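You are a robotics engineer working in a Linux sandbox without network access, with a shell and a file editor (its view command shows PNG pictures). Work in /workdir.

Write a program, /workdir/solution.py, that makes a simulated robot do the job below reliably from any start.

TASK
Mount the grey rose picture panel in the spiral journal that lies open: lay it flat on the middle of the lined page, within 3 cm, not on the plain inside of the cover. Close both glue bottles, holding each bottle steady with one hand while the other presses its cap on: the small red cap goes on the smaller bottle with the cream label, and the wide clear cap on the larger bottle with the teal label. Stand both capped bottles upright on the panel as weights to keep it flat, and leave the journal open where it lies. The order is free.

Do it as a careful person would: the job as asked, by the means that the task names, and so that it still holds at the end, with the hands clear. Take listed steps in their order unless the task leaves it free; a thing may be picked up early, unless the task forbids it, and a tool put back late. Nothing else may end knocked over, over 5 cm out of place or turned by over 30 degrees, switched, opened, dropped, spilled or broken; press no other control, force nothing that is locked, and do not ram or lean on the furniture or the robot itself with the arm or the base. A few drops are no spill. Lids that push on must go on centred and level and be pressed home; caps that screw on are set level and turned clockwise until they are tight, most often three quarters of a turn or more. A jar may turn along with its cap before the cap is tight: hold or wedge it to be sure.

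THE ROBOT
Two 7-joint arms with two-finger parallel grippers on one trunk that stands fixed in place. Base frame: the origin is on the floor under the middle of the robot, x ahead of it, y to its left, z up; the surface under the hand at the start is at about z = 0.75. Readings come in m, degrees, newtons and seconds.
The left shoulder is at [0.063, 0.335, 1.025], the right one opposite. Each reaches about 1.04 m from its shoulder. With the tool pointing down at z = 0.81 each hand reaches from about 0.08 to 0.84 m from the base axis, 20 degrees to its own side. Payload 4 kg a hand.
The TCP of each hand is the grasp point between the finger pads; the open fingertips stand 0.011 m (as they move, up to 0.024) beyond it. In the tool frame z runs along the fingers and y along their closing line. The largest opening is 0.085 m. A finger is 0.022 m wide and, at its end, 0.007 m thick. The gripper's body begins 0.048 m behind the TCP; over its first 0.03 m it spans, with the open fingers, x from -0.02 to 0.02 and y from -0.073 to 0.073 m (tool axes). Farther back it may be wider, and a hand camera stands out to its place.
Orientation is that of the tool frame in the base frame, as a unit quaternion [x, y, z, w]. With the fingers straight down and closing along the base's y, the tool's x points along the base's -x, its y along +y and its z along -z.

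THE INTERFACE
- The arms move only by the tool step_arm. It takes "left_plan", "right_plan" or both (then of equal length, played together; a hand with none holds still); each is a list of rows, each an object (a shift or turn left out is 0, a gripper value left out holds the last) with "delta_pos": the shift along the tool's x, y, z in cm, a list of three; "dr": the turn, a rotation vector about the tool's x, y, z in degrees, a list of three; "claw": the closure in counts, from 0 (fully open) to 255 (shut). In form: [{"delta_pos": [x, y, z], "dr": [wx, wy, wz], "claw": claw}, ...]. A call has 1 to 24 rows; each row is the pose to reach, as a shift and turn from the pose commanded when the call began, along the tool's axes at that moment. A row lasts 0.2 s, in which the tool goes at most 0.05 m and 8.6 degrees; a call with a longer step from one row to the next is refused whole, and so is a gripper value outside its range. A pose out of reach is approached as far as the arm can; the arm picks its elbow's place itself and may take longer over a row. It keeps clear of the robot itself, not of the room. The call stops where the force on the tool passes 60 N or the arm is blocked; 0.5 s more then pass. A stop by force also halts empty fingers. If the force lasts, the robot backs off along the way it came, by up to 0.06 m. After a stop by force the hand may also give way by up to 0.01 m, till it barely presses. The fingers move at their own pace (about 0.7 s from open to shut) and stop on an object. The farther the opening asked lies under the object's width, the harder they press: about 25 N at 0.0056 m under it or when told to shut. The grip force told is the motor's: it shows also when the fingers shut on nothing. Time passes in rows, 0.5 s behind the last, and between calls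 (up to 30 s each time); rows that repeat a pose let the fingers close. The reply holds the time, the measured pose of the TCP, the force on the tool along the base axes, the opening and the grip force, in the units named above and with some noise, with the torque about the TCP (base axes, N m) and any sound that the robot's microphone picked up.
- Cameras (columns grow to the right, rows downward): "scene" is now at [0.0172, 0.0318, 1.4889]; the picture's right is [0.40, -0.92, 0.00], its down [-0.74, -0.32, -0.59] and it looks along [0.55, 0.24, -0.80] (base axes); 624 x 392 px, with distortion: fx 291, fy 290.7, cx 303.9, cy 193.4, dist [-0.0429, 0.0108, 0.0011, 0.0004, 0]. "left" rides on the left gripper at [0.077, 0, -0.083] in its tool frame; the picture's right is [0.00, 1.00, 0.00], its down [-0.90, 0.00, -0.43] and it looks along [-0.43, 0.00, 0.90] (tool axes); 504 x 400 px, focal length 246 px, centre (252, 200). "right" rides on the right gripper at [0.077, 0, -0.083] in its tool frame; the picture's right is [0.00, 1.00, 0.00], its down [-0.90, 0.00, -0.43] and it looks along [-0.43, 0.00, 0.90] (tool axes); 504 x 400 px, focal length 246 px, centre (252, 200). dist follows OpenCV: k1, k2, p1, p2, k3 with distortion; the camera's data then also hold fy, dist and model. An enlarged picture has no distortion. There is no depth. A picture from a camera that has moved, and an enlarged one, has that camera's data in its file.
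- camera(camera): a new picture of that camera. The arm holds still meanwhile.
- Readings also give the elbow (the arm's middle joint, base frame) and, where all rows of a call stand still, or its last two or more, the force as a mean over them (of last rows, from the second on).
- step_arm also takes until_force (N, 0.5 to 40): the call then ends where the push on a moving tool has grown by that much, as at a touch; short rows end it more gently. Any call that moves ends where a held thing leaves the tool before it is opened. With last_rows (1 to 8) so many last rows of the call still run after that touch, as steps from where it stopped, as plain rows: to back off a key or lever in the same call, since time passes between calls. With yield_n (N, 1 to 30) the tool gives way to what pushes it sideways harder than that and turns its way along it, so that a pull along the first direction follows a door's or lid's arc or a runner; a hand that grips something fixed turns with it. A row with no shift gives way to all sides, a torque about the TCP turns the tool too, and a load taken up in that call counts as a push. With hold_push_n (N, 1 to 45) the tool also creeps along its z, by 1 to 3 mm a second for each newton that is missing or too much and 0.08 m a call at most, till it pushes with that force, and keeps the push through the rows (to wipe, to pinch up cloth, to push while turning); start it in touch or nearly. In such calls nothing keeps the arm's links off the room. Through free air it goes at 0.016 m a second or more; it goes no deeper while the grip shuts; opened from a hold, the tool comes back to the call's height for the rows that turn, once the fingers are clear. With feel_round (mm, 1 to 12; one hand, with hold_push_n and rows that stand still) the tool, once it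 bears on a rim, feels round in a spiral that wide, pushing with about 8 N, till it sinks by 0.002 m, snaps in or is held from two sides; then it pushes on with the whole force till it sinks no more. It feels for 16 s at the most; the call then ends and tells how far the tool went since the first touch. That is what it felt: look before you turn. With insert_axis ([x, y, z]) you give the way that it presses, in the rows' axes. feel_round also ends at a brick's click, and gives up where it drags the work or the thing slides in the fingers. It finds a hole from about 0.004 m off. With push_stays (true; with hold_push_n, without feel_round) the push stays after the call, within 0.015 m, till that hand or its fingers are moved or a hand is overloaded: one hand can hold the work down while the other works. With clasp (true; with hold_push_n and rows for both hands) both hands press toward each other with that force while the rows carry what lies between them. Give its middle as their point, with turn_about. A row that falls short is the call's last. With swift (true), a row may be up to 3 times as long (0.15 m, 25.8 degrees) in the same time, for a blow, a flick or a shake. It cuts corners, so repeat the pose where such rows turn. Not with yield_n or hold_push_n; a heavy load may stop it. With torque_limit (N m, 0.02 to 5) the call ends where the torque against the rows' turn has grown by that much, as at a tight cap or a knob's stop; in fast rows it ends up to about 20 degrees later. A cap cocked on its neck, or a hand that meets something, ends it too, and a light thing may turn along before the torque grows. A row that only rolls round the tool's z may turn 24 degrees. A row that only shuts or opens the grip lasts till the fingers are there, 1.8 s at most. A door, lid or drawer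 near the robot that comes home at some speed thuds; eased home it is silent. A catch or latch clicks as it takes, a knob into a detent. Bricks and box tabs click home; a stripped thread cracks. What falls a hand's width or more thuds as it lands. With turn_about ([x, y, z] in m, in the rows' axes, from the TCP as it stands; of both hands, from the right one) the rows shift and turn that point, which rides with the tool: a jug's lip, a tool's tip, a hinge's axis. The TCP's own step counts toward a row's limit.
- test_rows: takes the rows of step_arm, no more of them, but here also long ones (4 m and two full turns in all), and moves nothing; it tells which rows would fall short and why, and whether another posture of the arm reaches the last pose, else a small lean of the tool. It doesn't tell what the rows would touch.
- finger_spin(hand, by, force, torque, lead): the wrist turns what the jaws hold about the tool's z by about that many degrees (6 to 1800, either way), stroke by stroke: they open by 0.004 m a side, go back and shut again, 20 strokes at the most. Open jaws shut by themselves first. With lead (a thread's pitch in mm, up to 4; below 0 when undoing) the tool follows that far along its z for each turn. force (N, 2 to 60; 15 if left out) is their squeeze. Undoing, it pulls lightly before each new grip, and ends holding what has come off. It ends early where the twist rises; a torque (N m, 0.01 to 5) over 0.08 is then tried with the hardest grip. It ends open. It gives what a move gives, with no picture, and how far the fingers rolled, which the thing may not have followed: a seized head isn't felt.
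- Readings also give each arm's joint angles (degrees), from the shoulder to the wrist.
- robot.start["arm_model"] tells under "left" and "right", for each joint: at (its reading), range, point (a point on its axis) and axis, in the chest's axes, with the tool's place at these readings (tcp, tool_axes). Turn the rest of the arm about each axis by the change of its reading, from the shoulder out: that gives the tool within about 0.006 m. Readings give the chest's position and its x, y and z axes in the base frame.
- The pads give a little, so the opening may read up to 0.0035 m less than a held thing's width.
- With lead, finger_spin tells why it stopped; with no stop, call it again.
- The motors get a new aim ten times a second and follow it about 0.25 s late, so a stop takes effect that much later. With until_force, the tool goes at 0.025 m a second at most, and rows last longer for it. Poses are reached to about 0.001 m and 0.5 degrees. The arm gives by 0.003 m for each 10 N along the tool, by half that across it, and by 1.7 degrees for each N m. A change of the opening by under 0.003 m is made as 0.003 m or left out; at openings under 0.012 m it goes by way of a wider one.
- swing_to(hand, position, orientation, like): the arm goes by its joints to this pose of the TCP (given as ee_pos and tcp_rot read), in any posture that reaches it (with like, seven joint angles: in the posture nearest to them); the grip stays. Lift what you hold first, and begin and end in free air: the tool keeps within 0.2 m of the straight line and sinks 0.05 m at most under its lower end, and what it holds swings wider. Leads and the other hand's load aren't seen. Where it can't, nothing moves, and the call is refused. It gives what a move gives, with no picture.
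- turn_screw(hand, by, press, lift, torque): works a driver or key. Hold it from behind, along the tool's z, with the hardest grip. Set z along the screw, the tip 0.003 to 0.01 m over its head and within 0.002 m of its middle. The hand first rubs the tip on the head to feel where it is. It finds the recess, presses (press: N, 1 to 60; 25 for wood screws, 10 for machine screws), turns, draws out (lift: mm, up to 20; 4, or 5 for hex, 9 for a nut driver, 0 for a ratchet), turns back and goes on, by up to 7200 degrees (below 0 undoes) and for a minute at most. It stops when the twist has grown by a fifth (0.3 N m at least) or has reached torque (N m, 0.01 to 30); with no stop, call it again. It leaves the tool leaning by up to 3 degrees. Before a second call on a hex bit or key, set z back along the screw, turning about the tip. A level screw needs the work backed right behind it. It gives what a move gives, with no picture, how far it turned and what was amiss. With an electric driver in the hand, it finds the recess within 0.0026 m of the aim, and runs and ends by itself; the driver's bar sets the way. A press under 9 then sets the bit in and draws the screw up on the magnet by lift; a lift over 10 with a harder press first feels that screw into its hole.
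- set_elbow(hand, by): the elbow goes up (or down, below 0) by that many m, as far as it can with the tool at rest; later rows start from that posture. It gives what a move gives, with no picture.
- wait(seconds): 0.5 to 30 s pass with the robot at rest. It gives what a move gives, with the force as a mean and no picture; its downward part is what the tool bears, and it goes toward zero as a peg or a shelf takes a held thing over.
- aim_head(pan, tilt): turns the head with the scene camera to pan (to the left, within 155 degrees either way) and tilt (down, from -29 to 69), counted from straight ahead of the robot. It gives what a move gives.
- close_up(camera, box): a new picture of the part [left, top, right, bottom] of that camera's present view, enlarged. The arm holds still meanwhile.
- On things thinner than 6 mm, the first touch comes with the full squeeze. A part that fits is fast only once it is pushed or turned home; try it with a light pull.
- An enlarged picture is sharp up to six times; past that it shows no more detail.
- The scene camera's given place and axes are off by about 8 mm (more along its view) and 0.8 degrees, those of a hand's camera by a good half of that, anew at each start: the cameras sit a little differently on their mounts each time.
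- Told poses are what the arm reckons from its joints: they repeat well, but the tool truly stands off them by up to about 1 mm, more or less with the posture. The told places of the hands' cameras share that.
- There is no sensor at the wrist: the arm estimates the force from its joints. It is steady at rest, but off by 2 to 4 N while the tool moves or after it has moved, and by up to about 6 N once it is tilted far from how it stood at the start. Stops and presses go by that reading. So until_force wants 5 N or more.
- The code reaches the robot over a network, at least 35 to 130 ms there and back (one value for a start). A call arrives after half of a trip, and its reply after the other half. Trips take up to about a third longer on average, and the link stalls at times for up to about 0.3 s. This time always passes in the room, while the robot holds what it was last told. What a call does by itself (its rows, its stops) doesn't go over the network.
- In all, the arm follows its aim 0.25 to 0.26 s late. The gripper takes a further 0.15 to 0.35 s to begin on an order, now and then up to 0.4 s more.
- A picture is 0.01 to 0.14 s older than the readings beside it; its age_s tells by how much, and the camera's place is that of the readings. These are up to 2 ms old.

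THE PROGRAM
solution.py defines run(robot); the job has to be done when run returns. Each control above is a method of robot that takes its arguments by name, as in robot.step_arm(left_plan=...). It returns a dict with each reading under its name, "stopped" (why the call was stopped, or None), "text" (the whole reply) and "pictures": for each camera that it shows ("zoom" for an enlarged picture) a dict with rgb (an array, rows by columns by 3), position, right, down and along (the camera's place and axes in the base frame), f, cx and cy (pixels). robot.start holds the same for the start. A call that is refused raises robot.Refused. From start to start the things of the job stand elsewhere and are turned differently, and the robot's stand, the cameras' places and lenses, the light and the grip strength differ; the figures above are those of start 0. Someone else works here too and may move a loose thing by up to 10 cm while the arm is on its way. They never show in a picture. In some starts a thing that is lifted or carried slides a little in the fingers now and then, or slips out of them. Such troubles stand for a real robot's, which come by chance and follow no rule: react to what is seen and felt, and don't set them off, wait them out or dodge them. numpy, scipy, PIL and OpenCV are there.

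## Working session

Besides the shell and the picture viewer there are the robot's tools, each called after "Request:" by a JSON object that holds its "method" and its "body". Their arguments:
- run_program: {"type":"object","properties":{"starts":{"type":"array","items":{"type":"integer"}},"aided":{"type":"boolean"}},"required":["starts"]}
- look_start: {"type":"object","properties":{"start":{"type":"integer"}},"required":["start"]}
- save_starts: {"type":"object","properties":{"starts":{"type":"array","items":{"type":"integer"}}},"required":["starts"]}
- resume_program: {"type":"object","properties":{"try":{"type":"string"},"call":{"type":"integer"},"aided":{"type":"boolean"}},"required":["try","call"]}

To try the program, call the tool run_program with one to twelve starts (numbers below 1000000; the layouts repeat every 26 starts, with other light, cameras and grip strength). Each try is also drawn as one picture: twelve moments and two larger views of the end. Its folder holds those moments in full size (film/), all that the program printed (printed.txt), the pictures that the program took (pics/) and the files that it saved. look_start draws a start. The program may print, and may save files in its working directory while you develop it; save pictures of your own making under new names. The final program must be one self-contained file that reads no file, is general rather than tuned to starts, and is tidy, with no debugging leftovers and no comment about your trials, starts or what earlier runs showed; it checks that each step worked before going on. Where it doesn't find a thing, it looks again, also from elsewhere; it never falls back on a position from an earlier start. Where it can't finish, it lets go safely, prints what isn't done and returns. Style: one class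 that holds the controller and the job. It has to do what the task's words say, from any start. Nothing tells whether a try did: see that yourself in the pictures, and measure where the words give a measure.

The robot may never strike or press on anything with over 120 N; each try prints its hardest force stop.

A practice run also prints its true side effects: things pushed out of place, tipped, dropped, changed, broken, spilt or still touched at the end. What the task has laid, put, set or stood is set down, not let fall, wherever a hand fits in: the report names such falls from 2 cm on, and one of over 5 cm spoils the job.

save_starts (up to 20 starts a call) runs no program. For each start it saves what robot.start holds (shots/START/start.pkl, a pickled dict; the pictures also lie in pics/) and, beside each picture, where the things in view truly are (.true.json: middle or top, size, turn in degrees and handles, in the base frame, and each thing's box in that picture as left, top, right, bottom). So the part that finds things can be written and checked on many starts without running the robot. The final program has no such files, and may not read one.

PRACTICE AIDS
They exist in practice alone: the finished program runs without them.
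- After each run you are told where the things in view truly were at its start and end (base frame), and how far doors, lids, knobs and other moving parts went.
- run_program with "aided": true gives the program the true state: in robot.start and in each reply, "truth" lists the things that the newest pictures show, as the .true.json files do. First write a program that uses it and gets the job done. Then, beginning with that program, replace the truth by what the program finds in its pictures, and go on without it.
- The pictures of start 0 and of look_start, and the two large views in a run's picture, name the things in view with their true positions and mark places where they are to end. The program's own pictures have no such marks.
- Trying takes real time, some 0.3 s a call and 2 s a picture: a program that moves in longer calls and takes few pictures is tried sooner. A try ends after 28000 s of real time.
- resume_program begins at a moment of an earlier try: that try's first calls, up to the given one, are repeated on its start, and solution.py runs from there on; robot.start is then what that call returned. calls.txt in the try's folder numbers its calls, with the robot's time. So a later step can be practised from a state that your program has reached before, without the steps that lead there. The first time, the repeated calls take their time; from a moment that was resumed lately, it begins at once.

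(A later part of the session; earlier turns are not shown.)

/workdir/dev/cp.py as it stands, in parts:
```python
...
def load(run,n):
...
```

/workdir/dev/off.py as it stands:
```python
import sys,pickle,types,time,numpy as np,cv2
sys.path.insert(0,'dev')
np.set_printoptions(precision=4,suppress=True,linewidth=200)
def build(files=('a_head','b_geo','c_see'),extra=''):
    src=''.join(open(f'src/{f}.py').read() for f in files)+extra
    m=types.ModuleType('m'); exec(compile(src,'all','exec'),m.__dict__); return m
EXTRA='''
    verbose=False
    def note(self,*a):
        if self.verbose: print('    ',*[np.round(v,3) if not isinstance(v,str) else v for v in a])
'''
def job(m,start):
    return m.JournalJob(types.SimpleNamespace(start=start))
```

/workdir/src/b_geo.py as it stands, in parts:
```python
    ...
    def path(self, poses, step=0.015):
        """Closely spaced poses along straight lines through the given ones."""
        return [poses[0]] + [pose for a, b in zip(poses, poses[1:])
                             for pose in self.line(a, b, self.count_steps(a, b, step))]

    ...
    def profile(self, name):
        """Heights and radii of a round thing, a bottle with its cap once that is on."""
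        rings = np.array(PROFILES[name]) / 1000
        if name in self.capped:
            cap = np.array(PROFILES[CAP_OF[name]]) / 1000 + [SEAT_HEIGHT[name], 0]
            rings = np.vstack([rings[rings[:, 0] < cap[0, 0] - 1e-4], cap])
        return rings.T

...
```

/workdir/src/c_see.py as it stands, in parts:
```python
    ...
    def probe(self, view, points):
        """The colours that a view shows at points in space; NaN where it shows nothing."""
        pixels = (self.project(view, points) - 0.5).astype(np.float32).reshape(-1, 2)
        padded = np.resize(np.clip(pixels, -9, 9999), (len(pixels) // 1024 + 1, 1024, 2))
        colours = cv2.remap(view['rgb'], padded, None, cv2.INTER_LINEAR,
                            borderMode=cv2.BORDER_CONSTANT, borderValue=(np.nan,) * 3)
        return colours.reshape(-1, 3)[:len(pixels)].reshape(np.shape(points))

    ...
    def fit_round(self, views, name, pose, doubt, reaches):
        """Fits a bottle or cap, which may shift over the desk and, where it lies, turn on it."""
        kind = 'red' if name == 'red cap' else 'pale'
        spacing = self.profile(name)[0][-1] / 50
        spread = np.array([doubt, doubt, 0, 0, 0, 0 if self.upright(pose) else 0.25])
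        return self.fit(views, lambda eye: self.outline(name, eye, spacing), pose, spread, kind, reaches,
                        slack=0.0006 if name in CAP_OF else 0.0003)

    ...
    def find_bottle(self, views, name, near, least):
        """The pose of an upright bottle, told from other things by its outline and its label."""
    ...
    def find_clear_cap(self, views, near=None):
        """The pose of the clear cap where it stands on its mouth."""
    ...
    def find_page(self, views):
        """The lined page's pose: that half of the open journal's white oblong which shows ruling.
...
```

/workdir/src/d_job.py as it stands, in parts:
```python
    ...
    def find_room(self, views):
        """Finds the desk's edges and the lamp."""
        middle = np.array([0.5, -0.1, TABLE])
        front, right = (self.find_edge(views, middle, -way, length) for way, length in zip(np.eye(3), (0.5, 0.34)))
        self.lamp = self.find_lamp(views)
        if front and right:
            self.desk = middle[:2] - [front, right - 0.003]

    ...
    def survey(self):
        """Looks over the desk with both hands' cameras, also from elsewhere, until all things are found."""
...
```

Request:
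{"method": "run_program", "body": {"starts": [14,18,40,41,42,43,44,45], "aided": true}}

```text
start 14: the program ran to its end; ended at 599 s after 403 calls; force stops 0; side effects: none; picture: runs/025_start14/film.png
truly, at the start (base frame, m): rose picture panel middle [0.425, -0.152, 0.751], turned -90.0 degrees; first chipboard page of the brown journal middle [0.41, 0.252, 0.765], turned to -0.0 degrees (shut 0.0, open 180.0); paper glue bottle middle [0.571, 0.061, 0.806], turned -117.0 degrees; tacky glue bottle middle [0.749, 0.109, 0.815], turned -170.0 degrees; bone folder middle [0.595, -0.133, 0.752], turned 82.0 degrees; eraser middle [0.7, -0.135, 0.756], turned -70.0 degrees; pencil middle [0.575, -0.32, 0.754], turned -87.0 degrees; clear glue cap middle [0.52, 0.1, 0.767], turned -90.0 degrees; second chipboard page of the brown journal middle [0.411, 0.252, 0.762], turned to -0.0 degrees (shut 0.0, open 180.0); third chipboard page of the brown journal middle [0.411, 0.252, 0.76], turned to -0.0 degrees (shut 0.0, open 180.0); fourth chipboard page of the brown journal middle [0.41, 0.252, 0.758], turned to -0.0 degrees (shut 0.0, open 180.0); fifth chipboard page of the brown journal middle [0.411, 0.252, 0.756], turned to -0.0 degrees (shut 0.0, open 180.0); sixth chipboard page of the brown journal middle [0.411, 0.252, 0.753], turned to -0.0 degrees (shut 0.0, open 180.0); brown spiral journal middle [0.412, 0.26, 0.761], turned -102.0 degrees; brown journal cover middle [0.442, 0.401, 0.751], turned to 180.0 degrees (shut 0.0, open 180.0); hot glue gun middle [0.854, -0.216, 0.77], turned 90.0 degrees
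truly, at the end (base frame, m): rose picture panel middle [0.408, 0.253, 0.766], turned -102.0 degrees; first chipboard page of the brown journal middle [0.41, 0.252, 0.765], turned to -0.0 degrees (shut 0.0, open 180.0); paper glue bottle middle [0.377, 0.24, 0.823], turned -87.0 degrees; tacky glue bottle middle [0.448, 0.263, 0.832], turned -160.0 degrees; clear glue cap middle [0.448, 0.263, 0.887], turned -139.0 degrees; red nozzle cap middle [0.377, 0.24, 0.873], turned -165.0 degrees; brown journal cover middle [0.442, 0.401, 0.751], turned to 180.0 degrees (shut 0.0, open 180.0); second chipboard page of the brown journal middle [0.411, 0.252, 0.762], turned to -0.0 degrees (shut 0.0, open 180.0); pencil middle [0.575, -0.32, 0.754], turned -87.0 degrees; third chipboard page of the brown journal middle [0.411, 0.252, 0.76], turned to -0.0 degrees (shut 0.0, open 180.0); fourth chipboard page of the brown journal middle [0.41, 0.252, 0.758], turned to -0.0 degrees (shut 0.0, open 180.0); fifth chipboard page of the brown journal middle [0.411, 0.252, 0.756], turned to -0.0 degrees (shut 0.0, open 180.0); brown spiral journal middle [0.412, 0.26, 0.761], turned -102.0 degrees; ivory paper rosebud middle [0.706, 0.274, 0.757], turned -12.0 degrees; card sheet middle [0.709, 0.511, 0.752], its own corners [[0.567, 0.618, 0.752], [0.572, 0.398, 0.752], [0.852, 0.404, 0.752], [0.847, 0.624, 0.752]], 100% lying open; small pale pink paper rose middle [0.728, 0.278, 0.759], turned -120.0 degrees
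truly, parts that move: first chipboard page of the brown journal turns from 0 (shut) to 180 (open) degrees: -0 at the start, -0 to -0 on the way, -0 at the end; second chipboard page of the brown journal turns from 0 (shut) to 180 (open) degrees: -0 at the start, -0 to -0 on the way, -0 at the end; third chipboard page of the brown journal turns from 0 (shut) to 180 (open) degrees: -0 at the start, -0 to -0 on the way, -0 at the end; fourth chipboard page of the brown journal turns from 0 (shut) to 180 (open) degrees: -0 at the start, -0 to -0 on the way, -0 at the end; fifth chipboard page of the brown journal turns from 0 (shut) to 180 (open) degrees: -0 at the start, -0 to -0 on the way, -0 at the end; sixth chipboard page of the brown journal turns from 0 (shut) to 180 (open) degrees: -0 at the start, -0 to -0 on the way, -0 at the end; brown journal cover turns from 0 (shut) to 180 (open) degrees: 180 at the start, 180 to 180 on the way, 180 at the end; lamp shade turns from -35 (shut) to 20 (open) degrees: 0 at the start, 0 to 0 on the way, 0 at the end
Trouble: the panel slipped in the fingers
Trouble: the red cap has shifted in the fingers
Trouble: the red cap slipped in the fingers
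The job is done.
calls 403 time 598.7

start 18: the program ran to its end; ended at 473 s after 314 calls; force stops 0; side effects: none; picture: runs/025_start18/film.png
truly, at the start (base frame, m): rose picture panel middle [0.343, -0.364, 0.751], turned -90.0 degrees; first chipboard page of the brown journal middle [0.41, 0.202, 0.765], turned to -0.0 degrees (shut 0.0, open 180.0); paper glue bottle middle [0.68, -0.038, 0.806], turned 15.0 degrees; tacky glue bottle middle [0.715, 0.028, 0.815], turned -18.0 degrees; clear glue cap middle [0.52, 0.05, 0.767], turned -90.0 degrees; second chipboard page of the brown journal middle [0.41, 0.202, 0.762], turned to -0.0 degrees (shut 0.0, open 180.0); third chipboard page of the brown journal middle [0.411, 0.202, 0.76], turned to -0.0 degrees (shut 0.0, open 180.0); fourth chipboard page of the brown journal middle [0.41, 0.202, 0.758], turned to -0.0 degrees (shut 0.0, open 180.0); fifth chipboard page of the brown journal middle [0.41, 0.202, 0.756], turned to -0.0 degrees (shut 0.0, open 180.0); sixth chipboard page of the brown journal middle [0.411, 0.202, 0.753], turned to -0.0 degrees (shut 0.0, open 180.0); brown spiral journal middle [0.412, 0.21, 0.761], turned -102.0 degrees; brown journal cover middle [0.442, 0.351, 0.751], turned to 180.0 degrees (shut 0.0, open 180.0); bone folder middle [0.595, -0.183, 0.752], turned 82.0 degrees; small pale pink paper rose middle [0.716, 0.199, 0.759], turned 89.0 degrees; ivory paper rosebud middle [0.706, 0.224, 0.757], turned -12.0 degrees; small pale pink paper rose middle [0.728, 0.228, 0.759], turned -120.0 degrees
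truly, at the end (base frame, m): rose picture panel middle [0.405, 0.21, 0.766], turned -100.0 degrees; first chipboard page of the brown journal middle [0.41, 0.202, 0.765], turned to -0.0 degrees (shut 0.0, open 180.0); paper glue bottle middle [0.371, 0.198, 0.823], turned 35.0 degrees; tacky glue bottle middle [0.44, 0.22, 0.832], turned 68.0 degrees; clear glue cap middle [0.44, 0.22, 0.887], turned -70.0 degrees; red nozzle cap middle [0.371, 0.198, 0.873], turned -92.0 degrees; brown journal cover middle [0.442, 0.351, 0.751], turned to 180.0 degrees (shut 0.0, open 180.0); pencil middle [0.575, -0.37, 0.754], turned -87.0 degrees; second chipboard page of the brown journal middle [0.411, 0.202, 0.762], turned to -0.0 degrees (shut 0.0, open 180.0); third chipboard page of the brown journal middle [0.411, 0.202, 0.76], turned to -0.0 degrees (shut 0.0, open 180.0); fourth chipboard page of the brown journal middle [0.41, 0.202, 0.758], turned to -0.0 degrees (shut 0.0, open 180.0); brown spiral journal middle [0.412, 0.21, 0.761], turned -102.0 degrees; bone folder middle [0.595, -0.183, 0.752], turned 82.0 degrees; card sheet middle [0.709, 0.461, 0.752], its own corners [[0.567, 0.568, 0.752], [0.572, 0.348, 0.752], [0.852, 0.354, 0.752], [0.847, 0.574, 0.752]], 100% lying open; ivory paper rosebud middle [0.706, 0.224, 0.757], turned -12.0 degrees
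truly, parts that move: first chipboard page of the brown journal turns from 0 (shut) to 180 (open) degrees: -0 at the start, -0 to -0 on the way, -0 at the end; second chipboard page of the brown journal turns from 0 (shut) to 180 (open) degrees: -0 at the start, -0 to -0 on the way, -0 at the end; third chipboard page of the brown journal turns from 0 (shut) to 180 (open) degrees: -0 at the start, -0 to -0 on the way, -0 at the end; fourth chipboard page of the brown journal turns from 0 (shut) to 180 (open) degrees: -0 at the start, -0 to -0 on the way, -0 at the end; fifth chipboard page of the brown journal turns from 0 (shut) to 180 (open) degrees: -0 at the start, -0 to -0 on the way, -0 at the end; sixth chipboard page of the brown journal turns from 0 (shut) to 180 (open) degrees: -0 at the start, -0 to -0 on the way, -0 at the end; brown journal cover turns from 0 (shut) to 180 (open) degrees: 180 at the start, 180 to 180 on the way, 180 at the end; lamp shade turns from -35 (shut) to 20 (open) degrees: 0 at the start, 0 to 0 on the way, 0 at the end
Trouble: the clear cap is not where it was
The job is done.
calls 314 time 472.8

start 40: the program ran to its end; ended at 383 s after 265 calls; force stops 0; side effects: none; picture: runs/025_start40/film.png
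truly, at the start (base frame, m): rose picture panel middle [0.425, -0.152, 0.751], turned -90.0 degrees; first chipboard page of the brown journal middle [0.41, 0.252, 0.765], turned to -0.0 degrees (shut 0.0, open 180.0); paper glue bottle middle [0.571, 0.061, 0.806], turned -117.0 degrees; tacky glue bottle middle [0.749, 0.109, 0.815], turned -170.0 degrees; second chipboard page of the brown journal middle [0.411, 0.252, 0.762], turned to -0.0 degrees (shut 0.0, open 180.0); third chipboard page of the brown journal middle [0.411, 0.252, 0.76], turned to -0.0 degrees (shut 0.0, open 180.0); fourth chipboard page of the brown journal middle [0.41, 0.252, 0.758], turned to -0.0 degrees (shut 0.0, open 180.0); fifth chipboard page of the brown journal middle [0.411, 0.252, 0.756], turned to -0.0 degrees (shut 0.0, open 180.0); sixth chipboard page of the brown journal middle [0.411, 0.252, 0.753], turned to -0.0 degrees (shut 0.0, open 180.0); brown spiral journal middle [0.412, 0.26, 0.761], turned -102.0 degrees; bone folder middle [0.595, -0.133, 0.752], turned 82.0 degrees; brown journal cover middle [0.442, 0.401, 0.751], turned to 180.0 degrees (shut 0.0, open 180.0); pencil middle [0.575, -0.32, 0.754], turned -87.0 degrees; clear glue cap middle [0.52, 0.1, 0.767], turned -90.0 degrees; eraser middle [0.7, -0.135, 0.756], turned -70.0 degrees; ivory paper rosebud middle [0.706, 0.274, 0.757], turned -12.0 degrees
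truly, at the end (base frame, m): rose picture panel middle [0.409, 0.247, 0.766], turned -103.0 degrees; first chipboard page of the brown journal middle [0.41, 0.252, 0.765], turned to -0.0 degrees (shut 0.0, open 180.0); paper glue bottle middle [0.381, 0.233, 0.823], turned -96.0 degrees; tacky glue bottle middle [0.451, 0.257, 0.832], turned -159.0 degrees; clear glue cap middle [0.451, 0.257, 0.887], turned -140.0 degrees; red nozzle cap middle [0.381, 0.233, 0.873], turned -95.0 degrees; brown journal cover middle [0.442, 0.401, 0.751], turned to 180.0 degrees (shut 0.0, open 180.0); second chipboard page of the brown journal middle [0.411, 0.252, 0.762], turned to -0.0 degrees (shut 0.0, open 180.0); third chipboard page of the brown journal middle [0.411, 0.252, 0.76], turned to -0.0 degrees (shut 0.0, open 180.0); pencil middle [0.575, -0.32, 0.754], turned -87.0 degrees; fourth chipboard page of the brown journal middle [0.41, 0.252, 0.758], turned to -0.0 degrees (shut 0.0, open 180.0); brown spiral journal middle [0.412, 0.26, 0.761], turned -102.0 degrees; ivory paper rosebud middle [0.706, 0.274, 0.757], turned -12.0 degrees; card sheet middle [0.709, 0.511, 0.752], its own corners [[0.567, 0.618, 0.752], [0.572, 0.398, 0.752], [0.852, 0.404, 0.752], [0.847, 0.624, 0.752]], 100% lying open; small pale pink paper rose middle [0.728, 0.278, 0.759], turned -120.0 degrees; small pale pink paper rose middle [0.716, 0.249, 0.759], turned 89.0 degrees
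truly, parts that move: first chipboard page of the brown journal turns from 0 (shut) to 180 (open) degrees: -0 at the start, -0 to -0 on the way, -0 at the end; second chipboard page of the brown journal turns from 0 (shut) to 180 (open) degrees: -0 at the start, -0 to -0 on the way, -0 at the end; third chipboard page of the brown journal turns from 0 (shut) to 180 (open) degrees: -0 at the start, -0 to -0 on the way, -0 at the end; fourth chipboard page of the brown journal turns from 0 (shut) to 180 (open) degrees: -0 at the start, -0 to -0 on the way, -0 at the end; fifth chipboard page of the brown journal turns from 0 (shut) to 180 (open) degrees: -0 at the start, -0 to -0 on the way, -0 at the end; sixth chipboard page of the brown journal turns from 0 (shut) to 180 (open) degrees: -0 at the start, -0 to -0 on the way, -0 at the end; brown journal cover turns from 0 (shut) to 180 (open) degrees: 180 at the start, 180 to 180 on the way, 180 at the end; lamp shade turns from -35 (shut) to 20 (open) degrees: 0 at the start, 0 to 0 on the way, 0 at the end
The job is done.
calls 265 time 383.0

start 41: the program ran to its end; ended at 393 s after 264 calls; force stops 0; side effects: none; picture: runs/025_start41/film.png
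truly, at the start (base frame, m): rose picture panel middle [0.374, 0.007, 0.751], turned -90.0 degrees; first chipboard page of the brown journal middle [0.41, 0.252, 0.765], turned to -0.0 degrees (shut 0.0, open 180.0); paper glue bottle middle [0.653, 0.037, 0.806], turned -47.0 degrees; tacky glue bottle middle [0.855, -0.038, 0.815], turned -61.0 degrees; second chipboard page of the brown journal middle [0.411, 0.252, 0.762], turned to -0.0 degrees (shut 0.0, open 180.0); third chipboard page of the brown journal middle [0.411, 0.252, 0.76], turned to -0.0 degrees (shut 0.0, open 180.0); fourth chipboard page of the brown journal middle [0.41, 0.252, 0.758], turned to -0.0 degrees (shut 0.0, open 180.0); fifth chipboard page of the brown journal middle [0.411, 0.252, 0.756], turned to -0.0 degrees (shut 0.0, open 180.0); sixth chipboard page of the brown journal middle [0.411, 0.252, 0.753], turned to -0.0 degrees (shut 0.0, open 180.0); brown spiral journal middle [0.412, 0.26, 0.761], turned -102.0 degrees; brown journal cover middle [0.442, 0.401, 0.751], turned to 180.0 degrees (shut 0.0, open 180.0); clear glue cap middle [0.52, 0.1, 0.767], turned -90.0 degrees; ivory paper rosebud middle [0.706, 0.274, 0.757], turned -12.0 degrees; small pale pink paper rose middle [0.716, 0.249, 0.759], turned 89.0 degrees; small pale pink paper rose middle [0.728, 0.278, 0.759], turned -120.0 degrees; pale pink paper rosebud middle [0.739, 0.258, 0.758], turned 155.0 degrees
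truly, at the end (base frame, m): rose picture panel middle [0.41, 0.263, 0.766], turned -103.0 degrees; first chipboard page of the brown journal middle [0.41, 0.252, 0.765], turned to -0.0 degrees (shut 0.0, open 180.0); paper glue bottle middle [0.379, 0.252, 0.823], turned -36.0 degrees; tacky glue bottle middle [0.451, 0.278, 0.832], turned -51.0 degrees; clear glue cap middle [0.451, 0.278, 0.887], turned -81.0 degrees; red nozzle cap middle [0.379, 0.252, 0.873], turned -115.0 degrees; brown journal cover middle [0.442, 0.401, 0.751], turned to 180.0 degrees (shut 0.0, open 180.0); second chipboard page of the brown journal middle [0.411, 0.252, 0.762], turned to -0.0 degrees (shut 0.0, open 180.0); pencil middle [0.575, -0.32, 0.754], turned -87.0 degrees; fourth chipboard page of the brown journal middle [0.41, 0.252, 0.758], turned to -0.0 degrees (shut 0.0, open 180.0); brown spiral journal middle [0.412, 0.26, 0.761], turned -102.0 degrees; ivory paper rosebud middle [0.706, 0.274, 0.757], turned -12.0 degrees; card sheet middle [0.709, 0.511, 0.752], its own corners [[0.567, 0.618, 0.752], [0.572, 0.398, 0.752], [0.852, 0.404, 0.752], [0.847, 0.624, 0.752]], 100% lying open; small pale pink paper rose middle [0.728, 0.278, 0.759], turned -120.0 degrees; small pale pink paper rose middle [0.716, 0.249, 0.759], turned 89.0 degrees; bone folder middle [0.595, -0.133, 0.752], turned 82.0 degrees
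truly, parts that move: first chipboard page of the brown journal turns from 0 (shut) to 180 (open) degrees: -0 at the start, -0 to -0 on the way, -0 at the end; second chipboard page of the brown journal turns from 0 (shut) to 180 (open) degrees: -0 at the start, -0 to -0 on the way, -0 at the end; third chipboard page of the brown journal turns from 0 (shut) to 180 (open) degrees: -0 at the start, -0 to -0 on the way, -0 at the end; fourth chipboard page of the brown journal turns from 0 (shut) to 180 (open) degrees: -0 at the start, -0 to -0 on the way, -0 at the end; fifth chipboard page of the brown journal turns from 0 (shut) to 180 (open) degrees: -0 at the start, -0 to -0 on the way, -0 at the end; sixth chipboard page of the brown journal turns from 0 (shut) to 180 (open) degrees: -0 at the start, -0 to -0 on the way, -0 at the end; brown journal cover turns from 0 (shut) to 180 (open) degrees: 180 at the start, 180 to 180 on the way, 180 at the end; lamp shade turns from -35 (shut) to 20 (open) degrees: 0 at the start, 0 to 0 on the way, 0 at the end
The job is done.
calls 264 time 393.4

start 42: the program ran to its end; ended at 495 s after 335 calls; force stops 0; side effects: none; picture: runs/025_start42/film.png
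truly, at the start (base frame, m): rose picture panel middle [0.471, -0.06, 0.751], turned -90.0 degrees; first chipboard page of the brown journal middle [0.41, 0.252, 0.765], turned to -0.0 degrees (shut 0.0, open 180.0); paper glue bottle middle [0.651, -0.206, 0.806], turned -153.0 degrees; tacky glue bottle middle [0.713, 0.072, 0.815], turned -20.0 degrees; second chipboard page of the brown journal middle [0.411, 0.252, 0.762], turned to -0.0 degrees (shut 0.0, open 180.0); third chipboard page of the brown journal middle [0.411, 0.252, 0.76], turned to -0.0 degrees (shut 0.0, open 180.0); fourth chipboard page of the brown journal middle [0.41, 0.252, 0.758], turned to -0.0 degrees (shut 0.0, open 180.0); fifth chipboard page of the brown journal middle [0.411, 0.252, 0.756], turned to -0.0 degrees (shut 0.0, open 180.0); sixth chipboard page of the brown journal middle [0.411, 0.252, 0.753], turned to -0.0 degrees (shut 0.0, open 180.0); bone folder middle [0.595, -0.133, 0.752], turned 82.0 degrees; brown spiral journal middle [0.412, 0.26, 0.761], turned -102.0 degrees; clear glue cap middle [0.52, 0.1, 0.767], turned -90.0 degrees; pencil middle [0.575, -0.32, 0.754], turned -87.0 degrees; brown journal cover middle [0.442, 0.401, 0.751], turned to 180.0 degrees (shut 0.0, open 180.0); eraser middle [0.7, -0.135, 0.756], turned -70.0 degrees
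truly, at the end (base frame, m): rose picture panel middle [0.41, 0.259, 0.766], turned -102.0 degrees; first chipboard page of the brown journal middle [0.41, 0.252, 0.765], turned to -0.0 degrees (shut 0.0, open 180.0); paper glue bottle middle [0.379, 0.25, 0.823], turned -143.0 degrees; tacky glue bottle middle [0.449, 0.274, 0.832], turned -11.0 degrees; clear glue cap middle [0.449, 0.274, 0.887], turned -72.0 degrees; red nozzle cap middle [0.379, 0.25, 0.873], turned -118.0 degrees; brown journal cover middle [0.442, 0.401, 0.751], turned to 180.0 degrees (shut 0.0, open 180.0); second chipboard page of the brown journal middle [0.411, 0.252, 0.762], turned to -0.0 degrees (shut 0.0, open 180.0); pencil middle [0.575, -0.32, 0.754], turned -87.0 degrees; fourth chipboard page of the brown journal middle [0.41, 0.252, 0.758], turned to -0.0 degrees (shut 0.0, open 180.0); fifth chipboard page of the brown journal middle [0.411, 0.252, 0.756], turned to -0.0 degrees (shut 0.0, open 180.0); brown spiral journal middle [0.412, 0.26, 0.761], turned -102.0 degrees; ivory paper rosebud middle [0.706, 0.274, 0.757], turned -12.0 degrees; card sheet middle [0.709, 0.511, 0.752], its own corners [[0.567, 0.618, 0.752], [0.572, 0.398, 0.752], [0.852, 0.404, 0.752], [0.847, 0.624, 0.752]], 100% lying open; small pale pink paper rose middle [0.728, 0.278, 0.759], turned -120.0 degrees; small pale pink paper rose middle [0.716, 0.249, 0.759], turned 89.0 degrees
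truly, parts that move: first chipboard page of the brown journal turns from 0 (shut) to 180 (open) degrees: -0 at the start, -0 to -0 on the way, -0 at the end; second chipboard page of the brown journal turns from 0 (shut) to 180 (open) degrees: -0 at the start, -0 to -0 on the way, -0 at the end; third chipboard page of the brown journal turns from 0 (shut) to 180 (open) degrees: -0 at the start, -0 to -0 on the way, -0 at the end; fourth chipboard page of the brown journal turns from 0 (shut) to 180 (open) degrees: -0 at the start, -0 to -0 on the way, -0 at the end; fifth chipboard page of the brown journal turns from 0 (shut) to 180 (open) degrees: -0 at the start, -0 to -0 on the way, -0 at the end; sixth chipboard page of the brown journal turns from 0 (shut) to 180 (open) degrees: -0 at the start, -0 to -0 on the way, -0 at the end; brown journal cover turns from 0 (shut) to 180 (open) degrees: 180 at the start, 180 to 180 on the way, 180 at the end; lamp shade turns from -35 (shut) to 20 (open) degrees: 0 at the start, 0 to 0 on the way, 0 at the end
Trouble: the panel slipped in the fingers
The job is done.
calls 335 time 494.8

start 43: the program ran to its end; ended at 579 s after 362 calls; force stops 0; side effects: none; picture: runs/025_start43/film.png
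truly, at the start (base frame, m): rose picture panel middle [0.418, -0.208, 0.751], turned -90.0 degrees; first chipboard page of the brown journal middle [0.41, 0.252, 0.765], turned to -0.0 degrees (shut 0.0, open 180.0); paper glue bottle middle [0.43, 0.033, 0.806], turned 42.0 degrees; tacky glue bottle middle [0.745, 0.013, 0.815], turned 53.0 degrees; second chipboard page of the brown journal middle [0.411, 0.252, 0.762], turned to -0.0 degrees (shut 0.0, open 180.0); third chipboard page of the brown journal middle [0.411, 0.252, 0.76], turned to -0.0 degrees (shut 0.0, open 180.0); fourth chipboard page of the brown journal middle [0.41, 0.252, 0.758], turned to -0.0 degrees (shut 0.0, open 180.0); fifth chipboard page of the brown journal middle [0.411, 0.252, 0.756], turned to -0.0 degrees (shut 0.0, open 180.0); sixth chipboard page of the brown journal middle [0.411, 0.252, 0.753], turned to -0.0 degrees (shut 0.0, open 180.0); brown spiral journal middle [0.412, 0.26, 0.761], turned -102.0 degrees; clear glue cap middle [0.52, 0.1, 0.767], turned -90.0 degrees; brown journal cover middle [0.442, 0.401, 0.751], turned to 180.0 degrees (shut 0.0, open 180.0); ivory paper rosebud middle [0.706, 0.274, 0.757], turned -12.0 degrees; small pale pink paper rose middle [0.716, 0.249, 0.759], turned 89.0 degrees; small pale pink paper rose middle [0.728, 0.278, 0.759], turned -120.0 degrees; pale pink paper rosebud middle [0.739, 0.258, 0.758], turned 155.0 degrees
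truly, at the end (base frame, m): rose picture panel middle [0.413, 0.263, 0.766], turned -104.0 degrees; first chipboard page of the brown journal middle [0.41, 0.254, 0.765], turned to -0.0 degrees (shut 0.0, open 180.0); paper glue bottle middle [0.385, 0.252, 0.823], turned 49.0 degrees; tacky glue bottle middle [0.455, 0.275, 0.832], turned 43.0 degrees; clear glue cap middle [0.455, 0.275, 0.887], turned -65.0 degrees; red nozzle cap middle [0.385, 0.252, 0.873], turned -45.0 degrees; brown journal cover middle [0.442, 0.402, 0.751], turned to 180.0 degrees (shut 0.0, open 180.0); second chipboard page of the brown journal middle [0.411, 0.254, 0.762], turned to -0.0 degrees (shut 0.0, open 180.0); third chipboard page of the brown journal middle [0.411, 0.254, 0.76], turned to -0.0 degrees (shut 0.0, open 180.0); pencil middle [0.575, -0.32, 0.754], turned -87.0 degrees; fourth chipboard page of the brown journal middle [0.41, 0.254, 0.758], turned to -0.0 degrees (shut 0.0, open 180.0); fifth chipboard page of the brown journal middle [0.411, 0.254, 0.756], turned to -0.0 degrees (shut 0.0, open 180.0); brown spiral journal middle [0.412, 0.262, 0.761], turned -102.0 degrees; ivory paper rosebud middle [0.706, 0.274, 0.757], turned -12.0 degrees; card sheet middle [0.709, 0.511, 0.752], its own corners [[0.567, 0.618, 0.752], [0.572, 0.398, 0.752], [0.852, 0.404, 0.752], [0.847, 0.624, 0.752]], 100% lying open; small pale pink paper rose middle [0.728, 0.278, 0.759], turned -120.0 degrees
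truly, parts that move: first chipboard page of the brown journal turns from 0 (shut) to 180 (open) degrees: -0 at the start, -0 to -0 on the way, -0 at the end; second chipboard page of the brown journal turns from 0 (shut) to 180 (open) degrees: -0 at the start, -0 to -0 on the way, -0 at the end; third chipboard page of the brown journal turns from 0 (shut) to 180 (open) degrees: -0 at the start, -0 to -0 on the way, -0 at the end; fourth chipboard page of the brown journal turns from 0 (shut) to 180 (open) degrees: -0 at the start, -0 to -0 on the way, -0 at the end; fifth chipboard page of the brown journal turns from 0 (shut) to 180 (open) degrees: -0 at the start, -0 to -0 on the way, -0 at the end; sixth chipboard page of the brown journal turns from 0 (shut) to 180 (open) degrees: -0 at the start, -0 to -0 on the way, -0 at the end; brown journal cover turns from 0 (shut) to 180 (open) degrees: 180 at the start, 180 to 180 on the way, 180 at the end; lamp shade turns from -35 (shut) to 20 (open) degrees: 0 at the start, 0 to 0 on the way, 0 at the end
Trouble: the red cap has shifted in the fingers
The job is done.
calls 362 time 578.9

start 44: the program ran to its end; ended at 626 s after 446 calls; force stops 0; side effects: none; picture: runs/025_start44/film.png
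truly, at the start (base frame, m): rose picture panel middle [0.343, -0.364, 0.751], turned -90.0 degrees; first chipboard page of the brown journal middle [0.41, 0.202, 0.765], turned to -0.0 degrees (shut 0.0, open 180.0); paper glue bottle middle [0.68, -0.038, 0.806], turned 15.0 degrees; tacky glue bottle middle [0.715, 0.028, 0.815], turned -18.0 degrees; clear glue cap middle [0.52, 0.05, 0.767], turned -90.0 degrees; second chipboard page of the brown journal middle [0.41, 0.202, 0.762], turned to -0.0 degrees (shut 0.0, open 180.0); third chipboard page of the brown journal middle [0.411, 0.202, 0.76], turned to -0.0 degrees (shut 0.0, open 180.0); fourth chipboard page of the brown journal middle [0.41, 0.202, 0.758], turned to -0.0 degrees (shut 0.0, open 180.0); fifth chipboard page of the brown journal middle [0.41, 0.202, 0.756], turned to -0.0 degrees (shut 0.0, open 180.0); sixth chipboard page of the brown journal middle [0.411, 0.202, 0.753], turned to -0.0 degrees (shut 0.0, open 180.0); brown spiral journal middle [0.412, 0.21, 0.761], turned -102.0 degrees; pencil middle [0.575, -0.37, 0.754], turned -87.0 degrees; bone folder middle [0.595, -0.183, 0.752], turned 82.0 degrees; brown journal cover middle [0.442, 0.351, 0.751], turned to 180.0 degrees (shut 0.0, open 180.0); small pale pink paper rose middle [0.716, 0.199, 0.759], turned 89.0 degrees; eraser middle [0.7, -0.185, 0.756], turned -70.0 degrees
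truly, at the end (base frame, m): rose picture panel middle [0.411, 0.203, 0.766], turned -103.0 degrees; first chipboard page of the brown journal middle [0.41, 0.202, 0.765], turned to -0.0 degrees (shut 0.0, open 180.0); paper glue bottle middle [0.385, 0.189, 0.823], turned 35.0 degrees; tacky glue bottle middle [0.538, -0.073, 0.815], turned -6.0 degrees; clear glue cap middle [0.538, -0.073, 0.87], turned -66.0 degrees; bone folder middle [0.595, -0.183, 0.752], turned 82.0 degrees; eraser middle [0.7, -0.185, 0.756], turned -70.0 degrees; pencil middle [0.575, -0.37, 0.754], turned -87.0 degrees; red nozzle cap middle [0.385, 0.189, 0.873], turned -89.0 degrees; brown journal cover middle [0.442, 0.351, 0.751], turned to 180.0 degrees (shut 0.0, open 180.0); second chipboard page of the brown journal middle [0.41, 0.202, 0.762], turned to -0.0 degrees (shut 0.0, open 180.0); third chipboard page of the brown journal middle [0.411, 0.202, 0.76], turned to -0.0 degrees (shut 0.0, open 180.0); fourth chipboard page of the brown journal middle [0.41, 0.202, 0.758], turned to -0.0 degrees (shut 0.0, open 180.0); fifth chipboard page of the brown journal middle [0.41, 0.202, 0.756], turned to -0.0 degrees (shut 0.0, open 180.0); sixth chipboard page of the brown journal middle [0.411, 0.202, 0.753], turned to -0.0 degrees (shut 0.0, open 180.0); brown spiral journal middle [0.412, 0.21, 0.761], turned -102.0 degrees
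truly, parts that move: first chipboard page of the brown journal turns from 0 (shut) to 180 (open) degrees: -0 at the start, -0 to -0 on the way, -0 at the end; second chipboard page of the brown journal turns from 0 (shut) to 180 (open) degrees: -0 at the start, -0 to -0 on the way, -0 at the end; third chipboard page of the brown journal turns from 0 (shut) to 180 (open) degrees: -0 at the start, -0 to -0 on the way, -0 at the end; fourth chipboard page of the brown journal turns from 0 (shut) to 180 (open) degrees: -0 at the start, -0 to -0 on the way, -0 at the end; fifth chipboard page of the brown journal turns from 0 (shut) to 180 (open) degrees: -0 at the start, -0 to -0 on the way, -0 at the end; sixth chipboard page of the brown journal turns from 0 (shut) to 180 (open) degrees: -0 at the start, -0 to -0 on the way, -0 at the end; brown journal cover turns from 0 (shut) to 180 (open) degrees: 180 at the start, 180 to 180 on the way, 180 at the end; lamp shade turns from -35 (shut) to 20 (open) degrees: 0 at the start, 0 to 0 on the way, 0 at the end
Trouble: no room for the tacky bottle on the panel
Trouble: no room for the tacky bottle on the panel
Trouble: no room for the tacky bottle on the panel
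Trouble: no room for the tacky bottle on the panel
Trouble: no room for the tacky bottle on the panel
Trouble: no room for the tacky bottle on the panel
Trouble: no room for the tacky bottle on the panel
Not done: stand the tacky bottle on the panel
calls 446 time 625.6

start 45: the program ran to its end; ended at 408 s after 277 calls; force stops 0; side effects: none; picture: runs/025_start45/film.png
truly, at the start (base frame, m): rose picture panel middle [0.338, -0.08, 0.751], turned -90.0 degrees; first chipboard page of the brown journal middle [0.41, 0.252, 0.765], turned to -0.0 degrees (shut 0.0, open 180.0); paper glue bottle middle [0.546, -0.124, 0.806], turned -57.0 degrees; tacky glue bottle middle [0.533, -0.038, 0.815], turned 148.0 degrees; clear glue cap middle [0.52, 0.1, 0.767], turned -90.0 degrees; second chipboard page of the brown journal middle [0.411, 0.252, 0.762], turned to -0.0 degrees (shut 0.0, open 180.0); third chipboard page of the brown journal middle [0.411, 0.252, 0.76], turned to -0.0 degrees (shut 0.0, open 180.0); fourth chipboard page of the brown journal middle [0.41, 0.252, 0.758], turned to -0.0 degrees (shut 0.0, open 180.0); fifth chipboard page of the brown journal middle [0.411, 0.252, 0.756], turned to -0.0 degrees (shut 0.0, open 180.0); sixth chipboard page of the brown journal middle [0.411, 0.252, 0.753], turned to -0.0 degrees (shut 0.0, open 180.0); brown spiral journal middle [0.412, 0.26, 0.761], turned -102.0 degrees; pencil middle [0.575, -0.32, 0.754], turned -87.0 degrees; bone folder middle [0.595, -0.133, 0.752], turned 82.0 degrees
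truly, at the end (base frame, m): rose picture panel middle [0.412, 0.252, 0.766], turned -102.0 degrees; first chipboard page of the brown journal middle [0.41, 0.252, 0.765], turned to -0.0 degrees (shut 0.0, open 180.0); paper glue bottle middle [0.383, 0.24, 0.823], turned -37.0 degrees; tacky glue bottle middle [0.456, 0.264, 0.832], turned -107.0 degrees; clear glue cap middle [0.456, 0.264, 0.887], turned -67.0 degrees; red nozzle cap middle [0.383, 0.24, 0.873], turned -94.0 degrees; brown journal cover middle [0.442, 0.401, 0.751], turned to 180.0 degrees (shut 0.0, open 180.0); second chipboard page of the brown journal middle [0.411, 0.252, 0.762], turned to -0.0 degrees (shut 0.0, open 180.0); pencil middle [0.575, -0.32, 0.754], turned -87.0 degrees; fourth chipboard page of the brown journal middle [0.41, 0.252, 0.758], turned to -0.0 degrees (shut 0.0, open 180.0); brown spiral journal middle [0.412, 0.26, 0.761], turned -102.0 degrees; ivory paper rosebud middle [0.706, 0.274, 0.757], turned -12.0 degrees; card sheet middle [0.709, 0.511, 0.752], its own corners [[0.567, 0.618, 0.752], [0.572, 0.398, 0.752], [0.852, 0.404, 0.752], [0.847, 0.624, 0.752]], 100% lying open; small pale pink paper rose middle [0.728, 0.278, 0.759], turned -120.0 degrees; small pale pink paper rose middle [0.716, 0.249, 0.759], turned 89.0 degrees; bone folder middle [0.595, -0.133, 0.752], turned 82.0 degrees
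truly, parts that move: first chipboard page of the brown journal turns from 0 (shut) to 180 (open) degrees: -0 at the start, -0 to -0 on the way, -0 at the end; second chipboard page of the brown journal turns from 0 (shut) to 180 (open) degrees: -0 at the start, -0 to -0 on the way, -0 at the end; third chipboard page of the brown journal turns from 0 (shut) to 180 (open) degrees: -0 at the start, -0 to -0 on the way, -0 at the end; fourth chipboard page of the brown journal turns from 0 (shut) to 180 (open) degrees: -0 at the start, -0 to -0 on the way, -0 at the end; fifth chipboard page of the brown journal turns from 0 (shut) to 180 (open) degrees: -0 at the start, -0 to -0 on the way, -0 at the end; sixth chipboard page of the brown journal turns from 0 (shut) to 180 (open) degrees: -0 at the start, -0 to -0 on the way, -0 at the end; brown journal cover turns from 0 (shut) to 180 (open) degrees: 180 at the start, 180 to 180 on the way, 180 at the end; lamp shade turns from -35 (shut) to 20 (open) degrees: 0 at the start, 0 to 0 on the way, 0 at the end
The job is done.
calls 277 time 408.3
```

```bash
cd /workdir; grep "checkpoint trouble\|] survey\|] grip\|] tacky\|] down" runs/025_start44/log.txt | cut -c1-220 | head -32; echo; grep "checkpoint trouble\|] survey\|clear" runs/025_start18/log.txt | cut -c1-200 | head -24
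```

```text
[13 t15] tacky bottle [0.716 0.029 0.75 ] 0.603 0.519 0.5 0.028 True
[13 t15] tacky bottle [ 0.686 -0.043  0.75 ] 0.453 0.297 0.0 0.0 False
[13 t15] tacky bottle [ 0.989 -0.13   0.75 ] 0.399 0.512 0.017 0.622 False
[13 t15] tacky bottle [0.701 0.212 0.75 ] 0.385 0.394 0.749 0.455 True
[22 t27] tacky bottle [0.716 0.026 0.75 ] 0.689 0.455 0.508 0.01 True
[22 t27] tacky bottle [ 0.989 -0.13   0.75 ] 0.399 0.512 0.017 0.622 False
[22 t27] tacky bottle [ 0.686 -0.043  0.75 ] 0.387 0.273 0.0 0.0 False
[22 t27] tacky bottle [ 0.398 -0.331  0.75 ] 0.355 0.392 0.0 0.0 True
[24 t33] survey [0.415 0.2   0.766] tacky bottle [0.718 0.027 0.75 ] paper bottle [ 0.681 -0.038  0.75 ] clear cap [ 0.587 -0.252  0.75 ] red cap [0.816 0.134 0.759] panel [ 0.349 -0.364  0.751]
[62 t76] grip panel 1.1 [-10.377  -0.08   55.019]
[88 t112] tacky bottle [0.716 0.029 0.75 ] 0.598 0.493 0.54 0.017 True
[88 t112] tacky bottle [0.605 0.26  0.75 ] 0.474 0.578 1.0 1.0 True
[88 t112] tacky bottle [0.593 0.167 0.75 ] 0.466 0.488 0.991 0.991 True
[88 t112] tacky bottle [ 0.989 -0.13   0.75 ] 0.455 0.57 0.028 0.626 False
[97 t123] tacky bottle [0.716 0.026 0.75 ] 0.692 0.4 0.53 0.012 True
[97 t123] tacky bottle [ 0.989 -0.13   0.75 ] 0.455 0.57 0.028 0.626 False
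[97 t123] tacky bottle [ 0.683 -0.043  0.75 ] 0.392 0.29 0.0 0.0 False
[97 t123] tacky bottle [0.878 0.275 0.75 ] 0.367 0.492 0.258 0.75 True
[99 t130] survey [0.415 0.2   0.766] paper bottle [ 0.68  -0.038  0.75 ] clear cap [0.522 0.048 0.75 ] red cap [0.81  0.138 0.759] panel [0.419 0.2   0.767]
[110 t144] grip red cap 12.2 [-13.687   0.058  14.159]
[131 t176] grip paper bottle 33.1 [-50.941   0.24   21.712]
[135 t182] down paper bottle [ 1.156  1.376 -0.196]
[145 t192] grip paper bottle 33.1 [-50.901  -0.363  21.528]
[156 t204] grip red cap 12.2 [-14.996  -0.356  19.483]
[178 t242] down paper bottle [ 0.054  0.556 -0.2  ]
[200 t268] tacky bottle [0.716 0.029 0.75 ] 0.734 0.643 0.618 0.009 True
[200 t268] tacky bottle [ 0.992 -0.133  0.75 ] 0.536 0.549 0.011 0.578 False
[200 t268] tacky bottle [ 0.794 -0.178  0.75 ] 0.371 0.353 0.0 0.335 True
[200 t268] tacky bottle [ 0.851 -0.178  0.75 ] 0.327 0.349 0.0 0.0 True
[201 t274] survey [0.413 0.2   0.766] tacky bottle [0.716 0.029 0.75 ] paper bottle [0.386 0.186 0.767] clear cap [0.521 0.049 0.75 ] panel [0.418 0.201 0.767]
[211 t290] grip tacky bottle 41.0 [-62.552  -0.016  26.08 ]
[215 t298] down tacky bottle [0.514 1.218 0.206]

[14 t22] clear [0.518 0.049 0.75 ] 0.823 0.547
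[14 t22] clear [ 0.702 -0.203  0.75 ] 0.659 0.556
[14 t22] clear [ 0.396 -0.395  0.75 ] 0.576 0.617
[14 t22] clear [ 0.786 -0.165  0.75 ] 0.472 0.439
[16 t31] survey [0.408 0.199 0.766] tacky bottle [0.712 0.026 0.75 ] paper bottle [ 0.677 -0.04   0.75 ] clear cap [0.519 0.05  0.75 ] red cap [0.813 0.14  0.759] panel [ 0.344 -0.362  0.751]
[69 t117] clear [0.518 0.049 0.75 ] 0.823 0.53
[69 t117] clear [ 0.702 -0.203  0.75 ] 0.649 0.521
[69 t117] clear [ 0.58  -0.253  0.75 ] 0.622 0.614
[69 t117] clear [0.598 0.331 0.75 ] 0.528 0.844
[71 t124] survey [0.408 0.199 0.766] tacky bottle [0.712 0.026 0.75 ] paper bottle [ 0.677 -0.039  0.75 ] clear cap [0.598 0.331 0.75 ] red cap [0.813 0.14  0.759] panel [0.406 0.206 0.767]
[116 t187] again clear cap [ 3.813 -0.856 -0.   ] 0.165
[117 t187] clear [0.604 0.333 0.75 ] 0.55 0.245
[117 t187] clear [0.654 0.335 0.75 ] 0.545 0.224
[117 t187] clear [0.64  0.323 0.75 ] 0.534 0.2
[117 t187] clear [0.628 0.333 0.75 ] 0.514 0.448
<run_path>.Trouble: the clear cap is not where it was
[117 t187] == checkpoint trouble
[136 t214] clear [0.518 0.049 0.75 ] 0.843 0.579
[136 t214] clear [ 0.7   -0.203  0.75 ] 0.603 0.544
[136 t214] clear [ 0.786 -0.165  0.75 ] 0.49 0.474
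[136 t214] clear [ 0.642 -0.087  0.75 ] 0.486 0.599
[138 t220] survey [0.408 0.199 0.766] tacky bottle [ 0.532 -0.074  0.75 ] paper bottle [ 0.643 -0.09   0.75 ] clear cap [0.518 0.05  0.75 ] red cap [0.813 0.14  0.759] panel [0.406 0.206 0.767]
[167 t257] again clear cap [ 0.337 -2.064  0.   ] 0.991
[169 t259] again clear cap [0.675 0.798 0.   ] 0.958
```

```bash
cd /workdir; cat > dev/t_cand.py <<'E'
"""candidate features for bottles and clear cap"""
import sys,re; sys.path.insert(0,'dev')
from cp import *
from multiprocessing import Pool
m=build(('a_head','b_geo','c_see','d_job'))
N={'tacky bottle':'tacky glue bottle','paper bottle':'paper glue bottle','clear cap':'clear glue cap'}
class J(m.JournalJob):
    def note(s,*a): s.notes.append(a)
def one(f):
    d=pickle.loads(zlib.decompress(open(f,'rb').read())); T=d['truth']
    j=J(types.SimpleNamespace(start=d['job']['state'])); j.__dict__.update(d['job']); j.notes=[]
    V=[dict(v,rgb=v['rgb'].astype(np.float32),hand=v.get('hand',['left','right'][k%2])) for k,v in enumerate(d['views'])]
    if j.desk is None: j.find_room(V)
    j.page=j.find_page(V); out=[]
    for name in N:
        j.notes=[]; t=T.get(N[name])
        if name=='clear cap': j.find_clear_cap(V)
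        else: j.find_bottle(V,name,None,0.25)
        for a in list(j.notes):
            if name!='clear cap' and not (a[6] and (a[4]>0.25)==(name=='tacky bottle') and a[5]<0.25): continue
            p=(a[1],np.eye(3)); top=j.profile(name)[0][-1]
            W=[v for v in V if np.isfinite(j.probe(v,p[0]+np.outer([0,top/2,top],m.UP))).all()]
            t0=time.time()
            sh=[j.fit_round([v],name,p,0.005,(0.005,0.003) if name!='clear cap' else (0.004,0.0025,0.0015)) for v in W]
            good=t is not None and np.linalg.norm(a[1][:2]-t['centre'][:2])<0.015 and t['centre'][2]<0.82
            out.append((name,good,float(a[2]),float(a[3]),[round(float(s),2) for q,s in sh],f[5:-11],a[1][:2].round(3),time.time()-t0))
    return out
if __name__=='__main__':
    F=[]
    for pat in sys.argv[1].split(','):
        for d in sorted(glob.glob('runs/'+pat+'*')): F+=sorted(glob.glob(d+'/cp_*survey.pkl'))[:4]
    pickle.dump(sum(Pool(2).map(one,F),[]),open('/tmp/cand.pkl','wb'))
E
time python3 dev/t_cand.py 022,024,025; cat > /tmp/c2.py <<'E'
import pickle,numpy as np
R=pickle.load(open('/tmp/cand.pkl','rb'))
for name in ('clear cap','tacky bottle','paper bottle'):
    for label,fn in (('multi',lambda r:r[2]*r[3]),('perview',lambda r:r[2]*(np.sum(r[4])/max(len(r[4]),1))),('shares',lambda r:np.sum(r[4])/max(len(r[4]),1)),('outline',lambda r:r[2])):
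        g=sorted([fn(r) for r in R if r[0]==name and r[1]]); b=sorted([fn(r) for r in R if r[0]==name and not r[1]],reverse=True)
        print(name,label,len(g),np.round(g[:5],2),'bad',np.round(b[:5],2))
    fn=lambda r:r[2]*(np.sum(r[4])/max(len(r[4]),1))
    for r in sorted([r for r in R if r[0]==name and r[1]],key=fn)[:3]: print('   good',round(r[2],2),r[4],*r[5:7])
    for r in sorted([r for r in R if r[0]==name and not r[1]],key=fn)[::-1][:5]: print('   bad',round(r[2],2),r[4],*r[5:7])
print(max(r[7] for r in R))
E
python3 /tmp/c2.py
```

```text
clear cap multi 65 [0.42 0.43 0.44 0.44 0.44] bad [0.49 0.48 0.46 0.46 0.45]
clear cap perview 65 [0.71 0.72 0.73 0.73 0.76] bad [0.57 0.55 0.55 0.53 0.51]
clear cap shares 65 [0.94 0.94 1.   1.   1.  ] bad [0.88 0.86 0.86 0.86 0.85]
clear cap outline 65 [0.71 0.72 0.73 0.73 0.77] bad [0.73 0.73 0.72 0.72 0.71]
   good 0.71 [1.0, 1.0, 1.0, 1.0, 1.0] 025_start45/cp_091 [0.52 0.1 ]
   good 0.72 [1.0, 1.0, 1.0, 1.0, 1.0, 1.0, 1.0, 1.0] 025_start45/cp_100 [0.52  0.098]
   good 0.73 [1.0, 1.0, 1.0, 1.0, 1.0] 025_start45/cp_013 [0.52 0.1 ]
   bad 0.71 [0.66, 0.85, 0.71, 0.99] 024_start14/cp_255 [ 0.703 -0.153]
   bad 0.71 [0.59, 0.89, 0.64, 1.0] 024_start25/cp_271 [ 0.654 -0.152]
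   bad 0.7 [0.53, 0.87, 0.71, 1.0] 024_start25/cp_171 [ 0.654 -0.152]
   bad 0.66 [0.88, 0.54, 0.99] 024_start23/cp_083 [ 0.708 -0.154]
   bad 0.73 [0.61, 0.8] 022_start18/cp_114 [ 0.582 -0.251]
tacky bottle multi 66 [0.28 0.3  0.31 0.31 0.34] bad [0.17]
tacky bottle perview 66 [0.5  0.51 0.58 0.58 0.59] bad [0.2]
tacky bottle shares 66 [0.8  0.8  0.8  0.81 0.82] bad [0.56]
tacky bottle outline 66 [0.6  0.6  0.67 0.68 0.69] bad [0.35]
   good 0.6 [1.0, 0.66, 1.0, 0.72] 025_start44/cp_088 [0.716 0.029]
   good 0.6 [0.99, 0.67, 1.0, 0.72] 025_start44/cp_013 [0.716 0.029]
   good 0.67 [1.0, 0.73] 025_start43/cp_103 [0.747 0.011]
   bad 0.35 [0.56] 022_start13/cp_138 [0.745 0.261]
paper bottle multi 89 [0.29 0.34 0.4  0.41 0.43] bad [0.31 0.29 0.28 0.27 0.27]
paper bottle perview 89 [0.57 0.62 0.63 0.63 0.65] bad [0.37 0.33 0.32 0.3  0.28]
paper bottle shares 89 [0.87 0.88 0.88 0.89 0.9 ] bad [0.64 0.63 0.56 0.54 0.53]
paper bottle outline 89 [0.65 0.66 0.68 0.69 0.72] bad [0.63 0.63 0.62 0.61 0.58]
   good 0.65 [0.99, 0.74, 1.0, 0.78] 022_start20/cp_094 [0.732 0.078]
   good 0.66 [0.99, 1.0, 0.82] 022_start20/cp_014 [0.732 0.078]
   good 0.68 [1.0, 0.83, 1.0, 0.87] 025_start44/cp_013 [ 0.683 -0.04 ]
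   bad 0.58 [0.74, 0.54] 025_start43/cp_014 [ 0.429 -0.208]
   bad 0.62 [0.48, 0.58] 024_start23/cp_014 [ 0.443 -0.217]
   bad 0.63 [0.51] 022_start21/cp_084 [ 0.736 -0.229]
   bad 0.48 [0.63] 022_start13/cp_065 [0.76  0.273]
   bad 0.63 [0.45] 022_start21/cp_151 [ 0.736 -0.229]
0.21388578414916992
real	3m24.134s
user	6m25.046s
sys	0m2.910s
```

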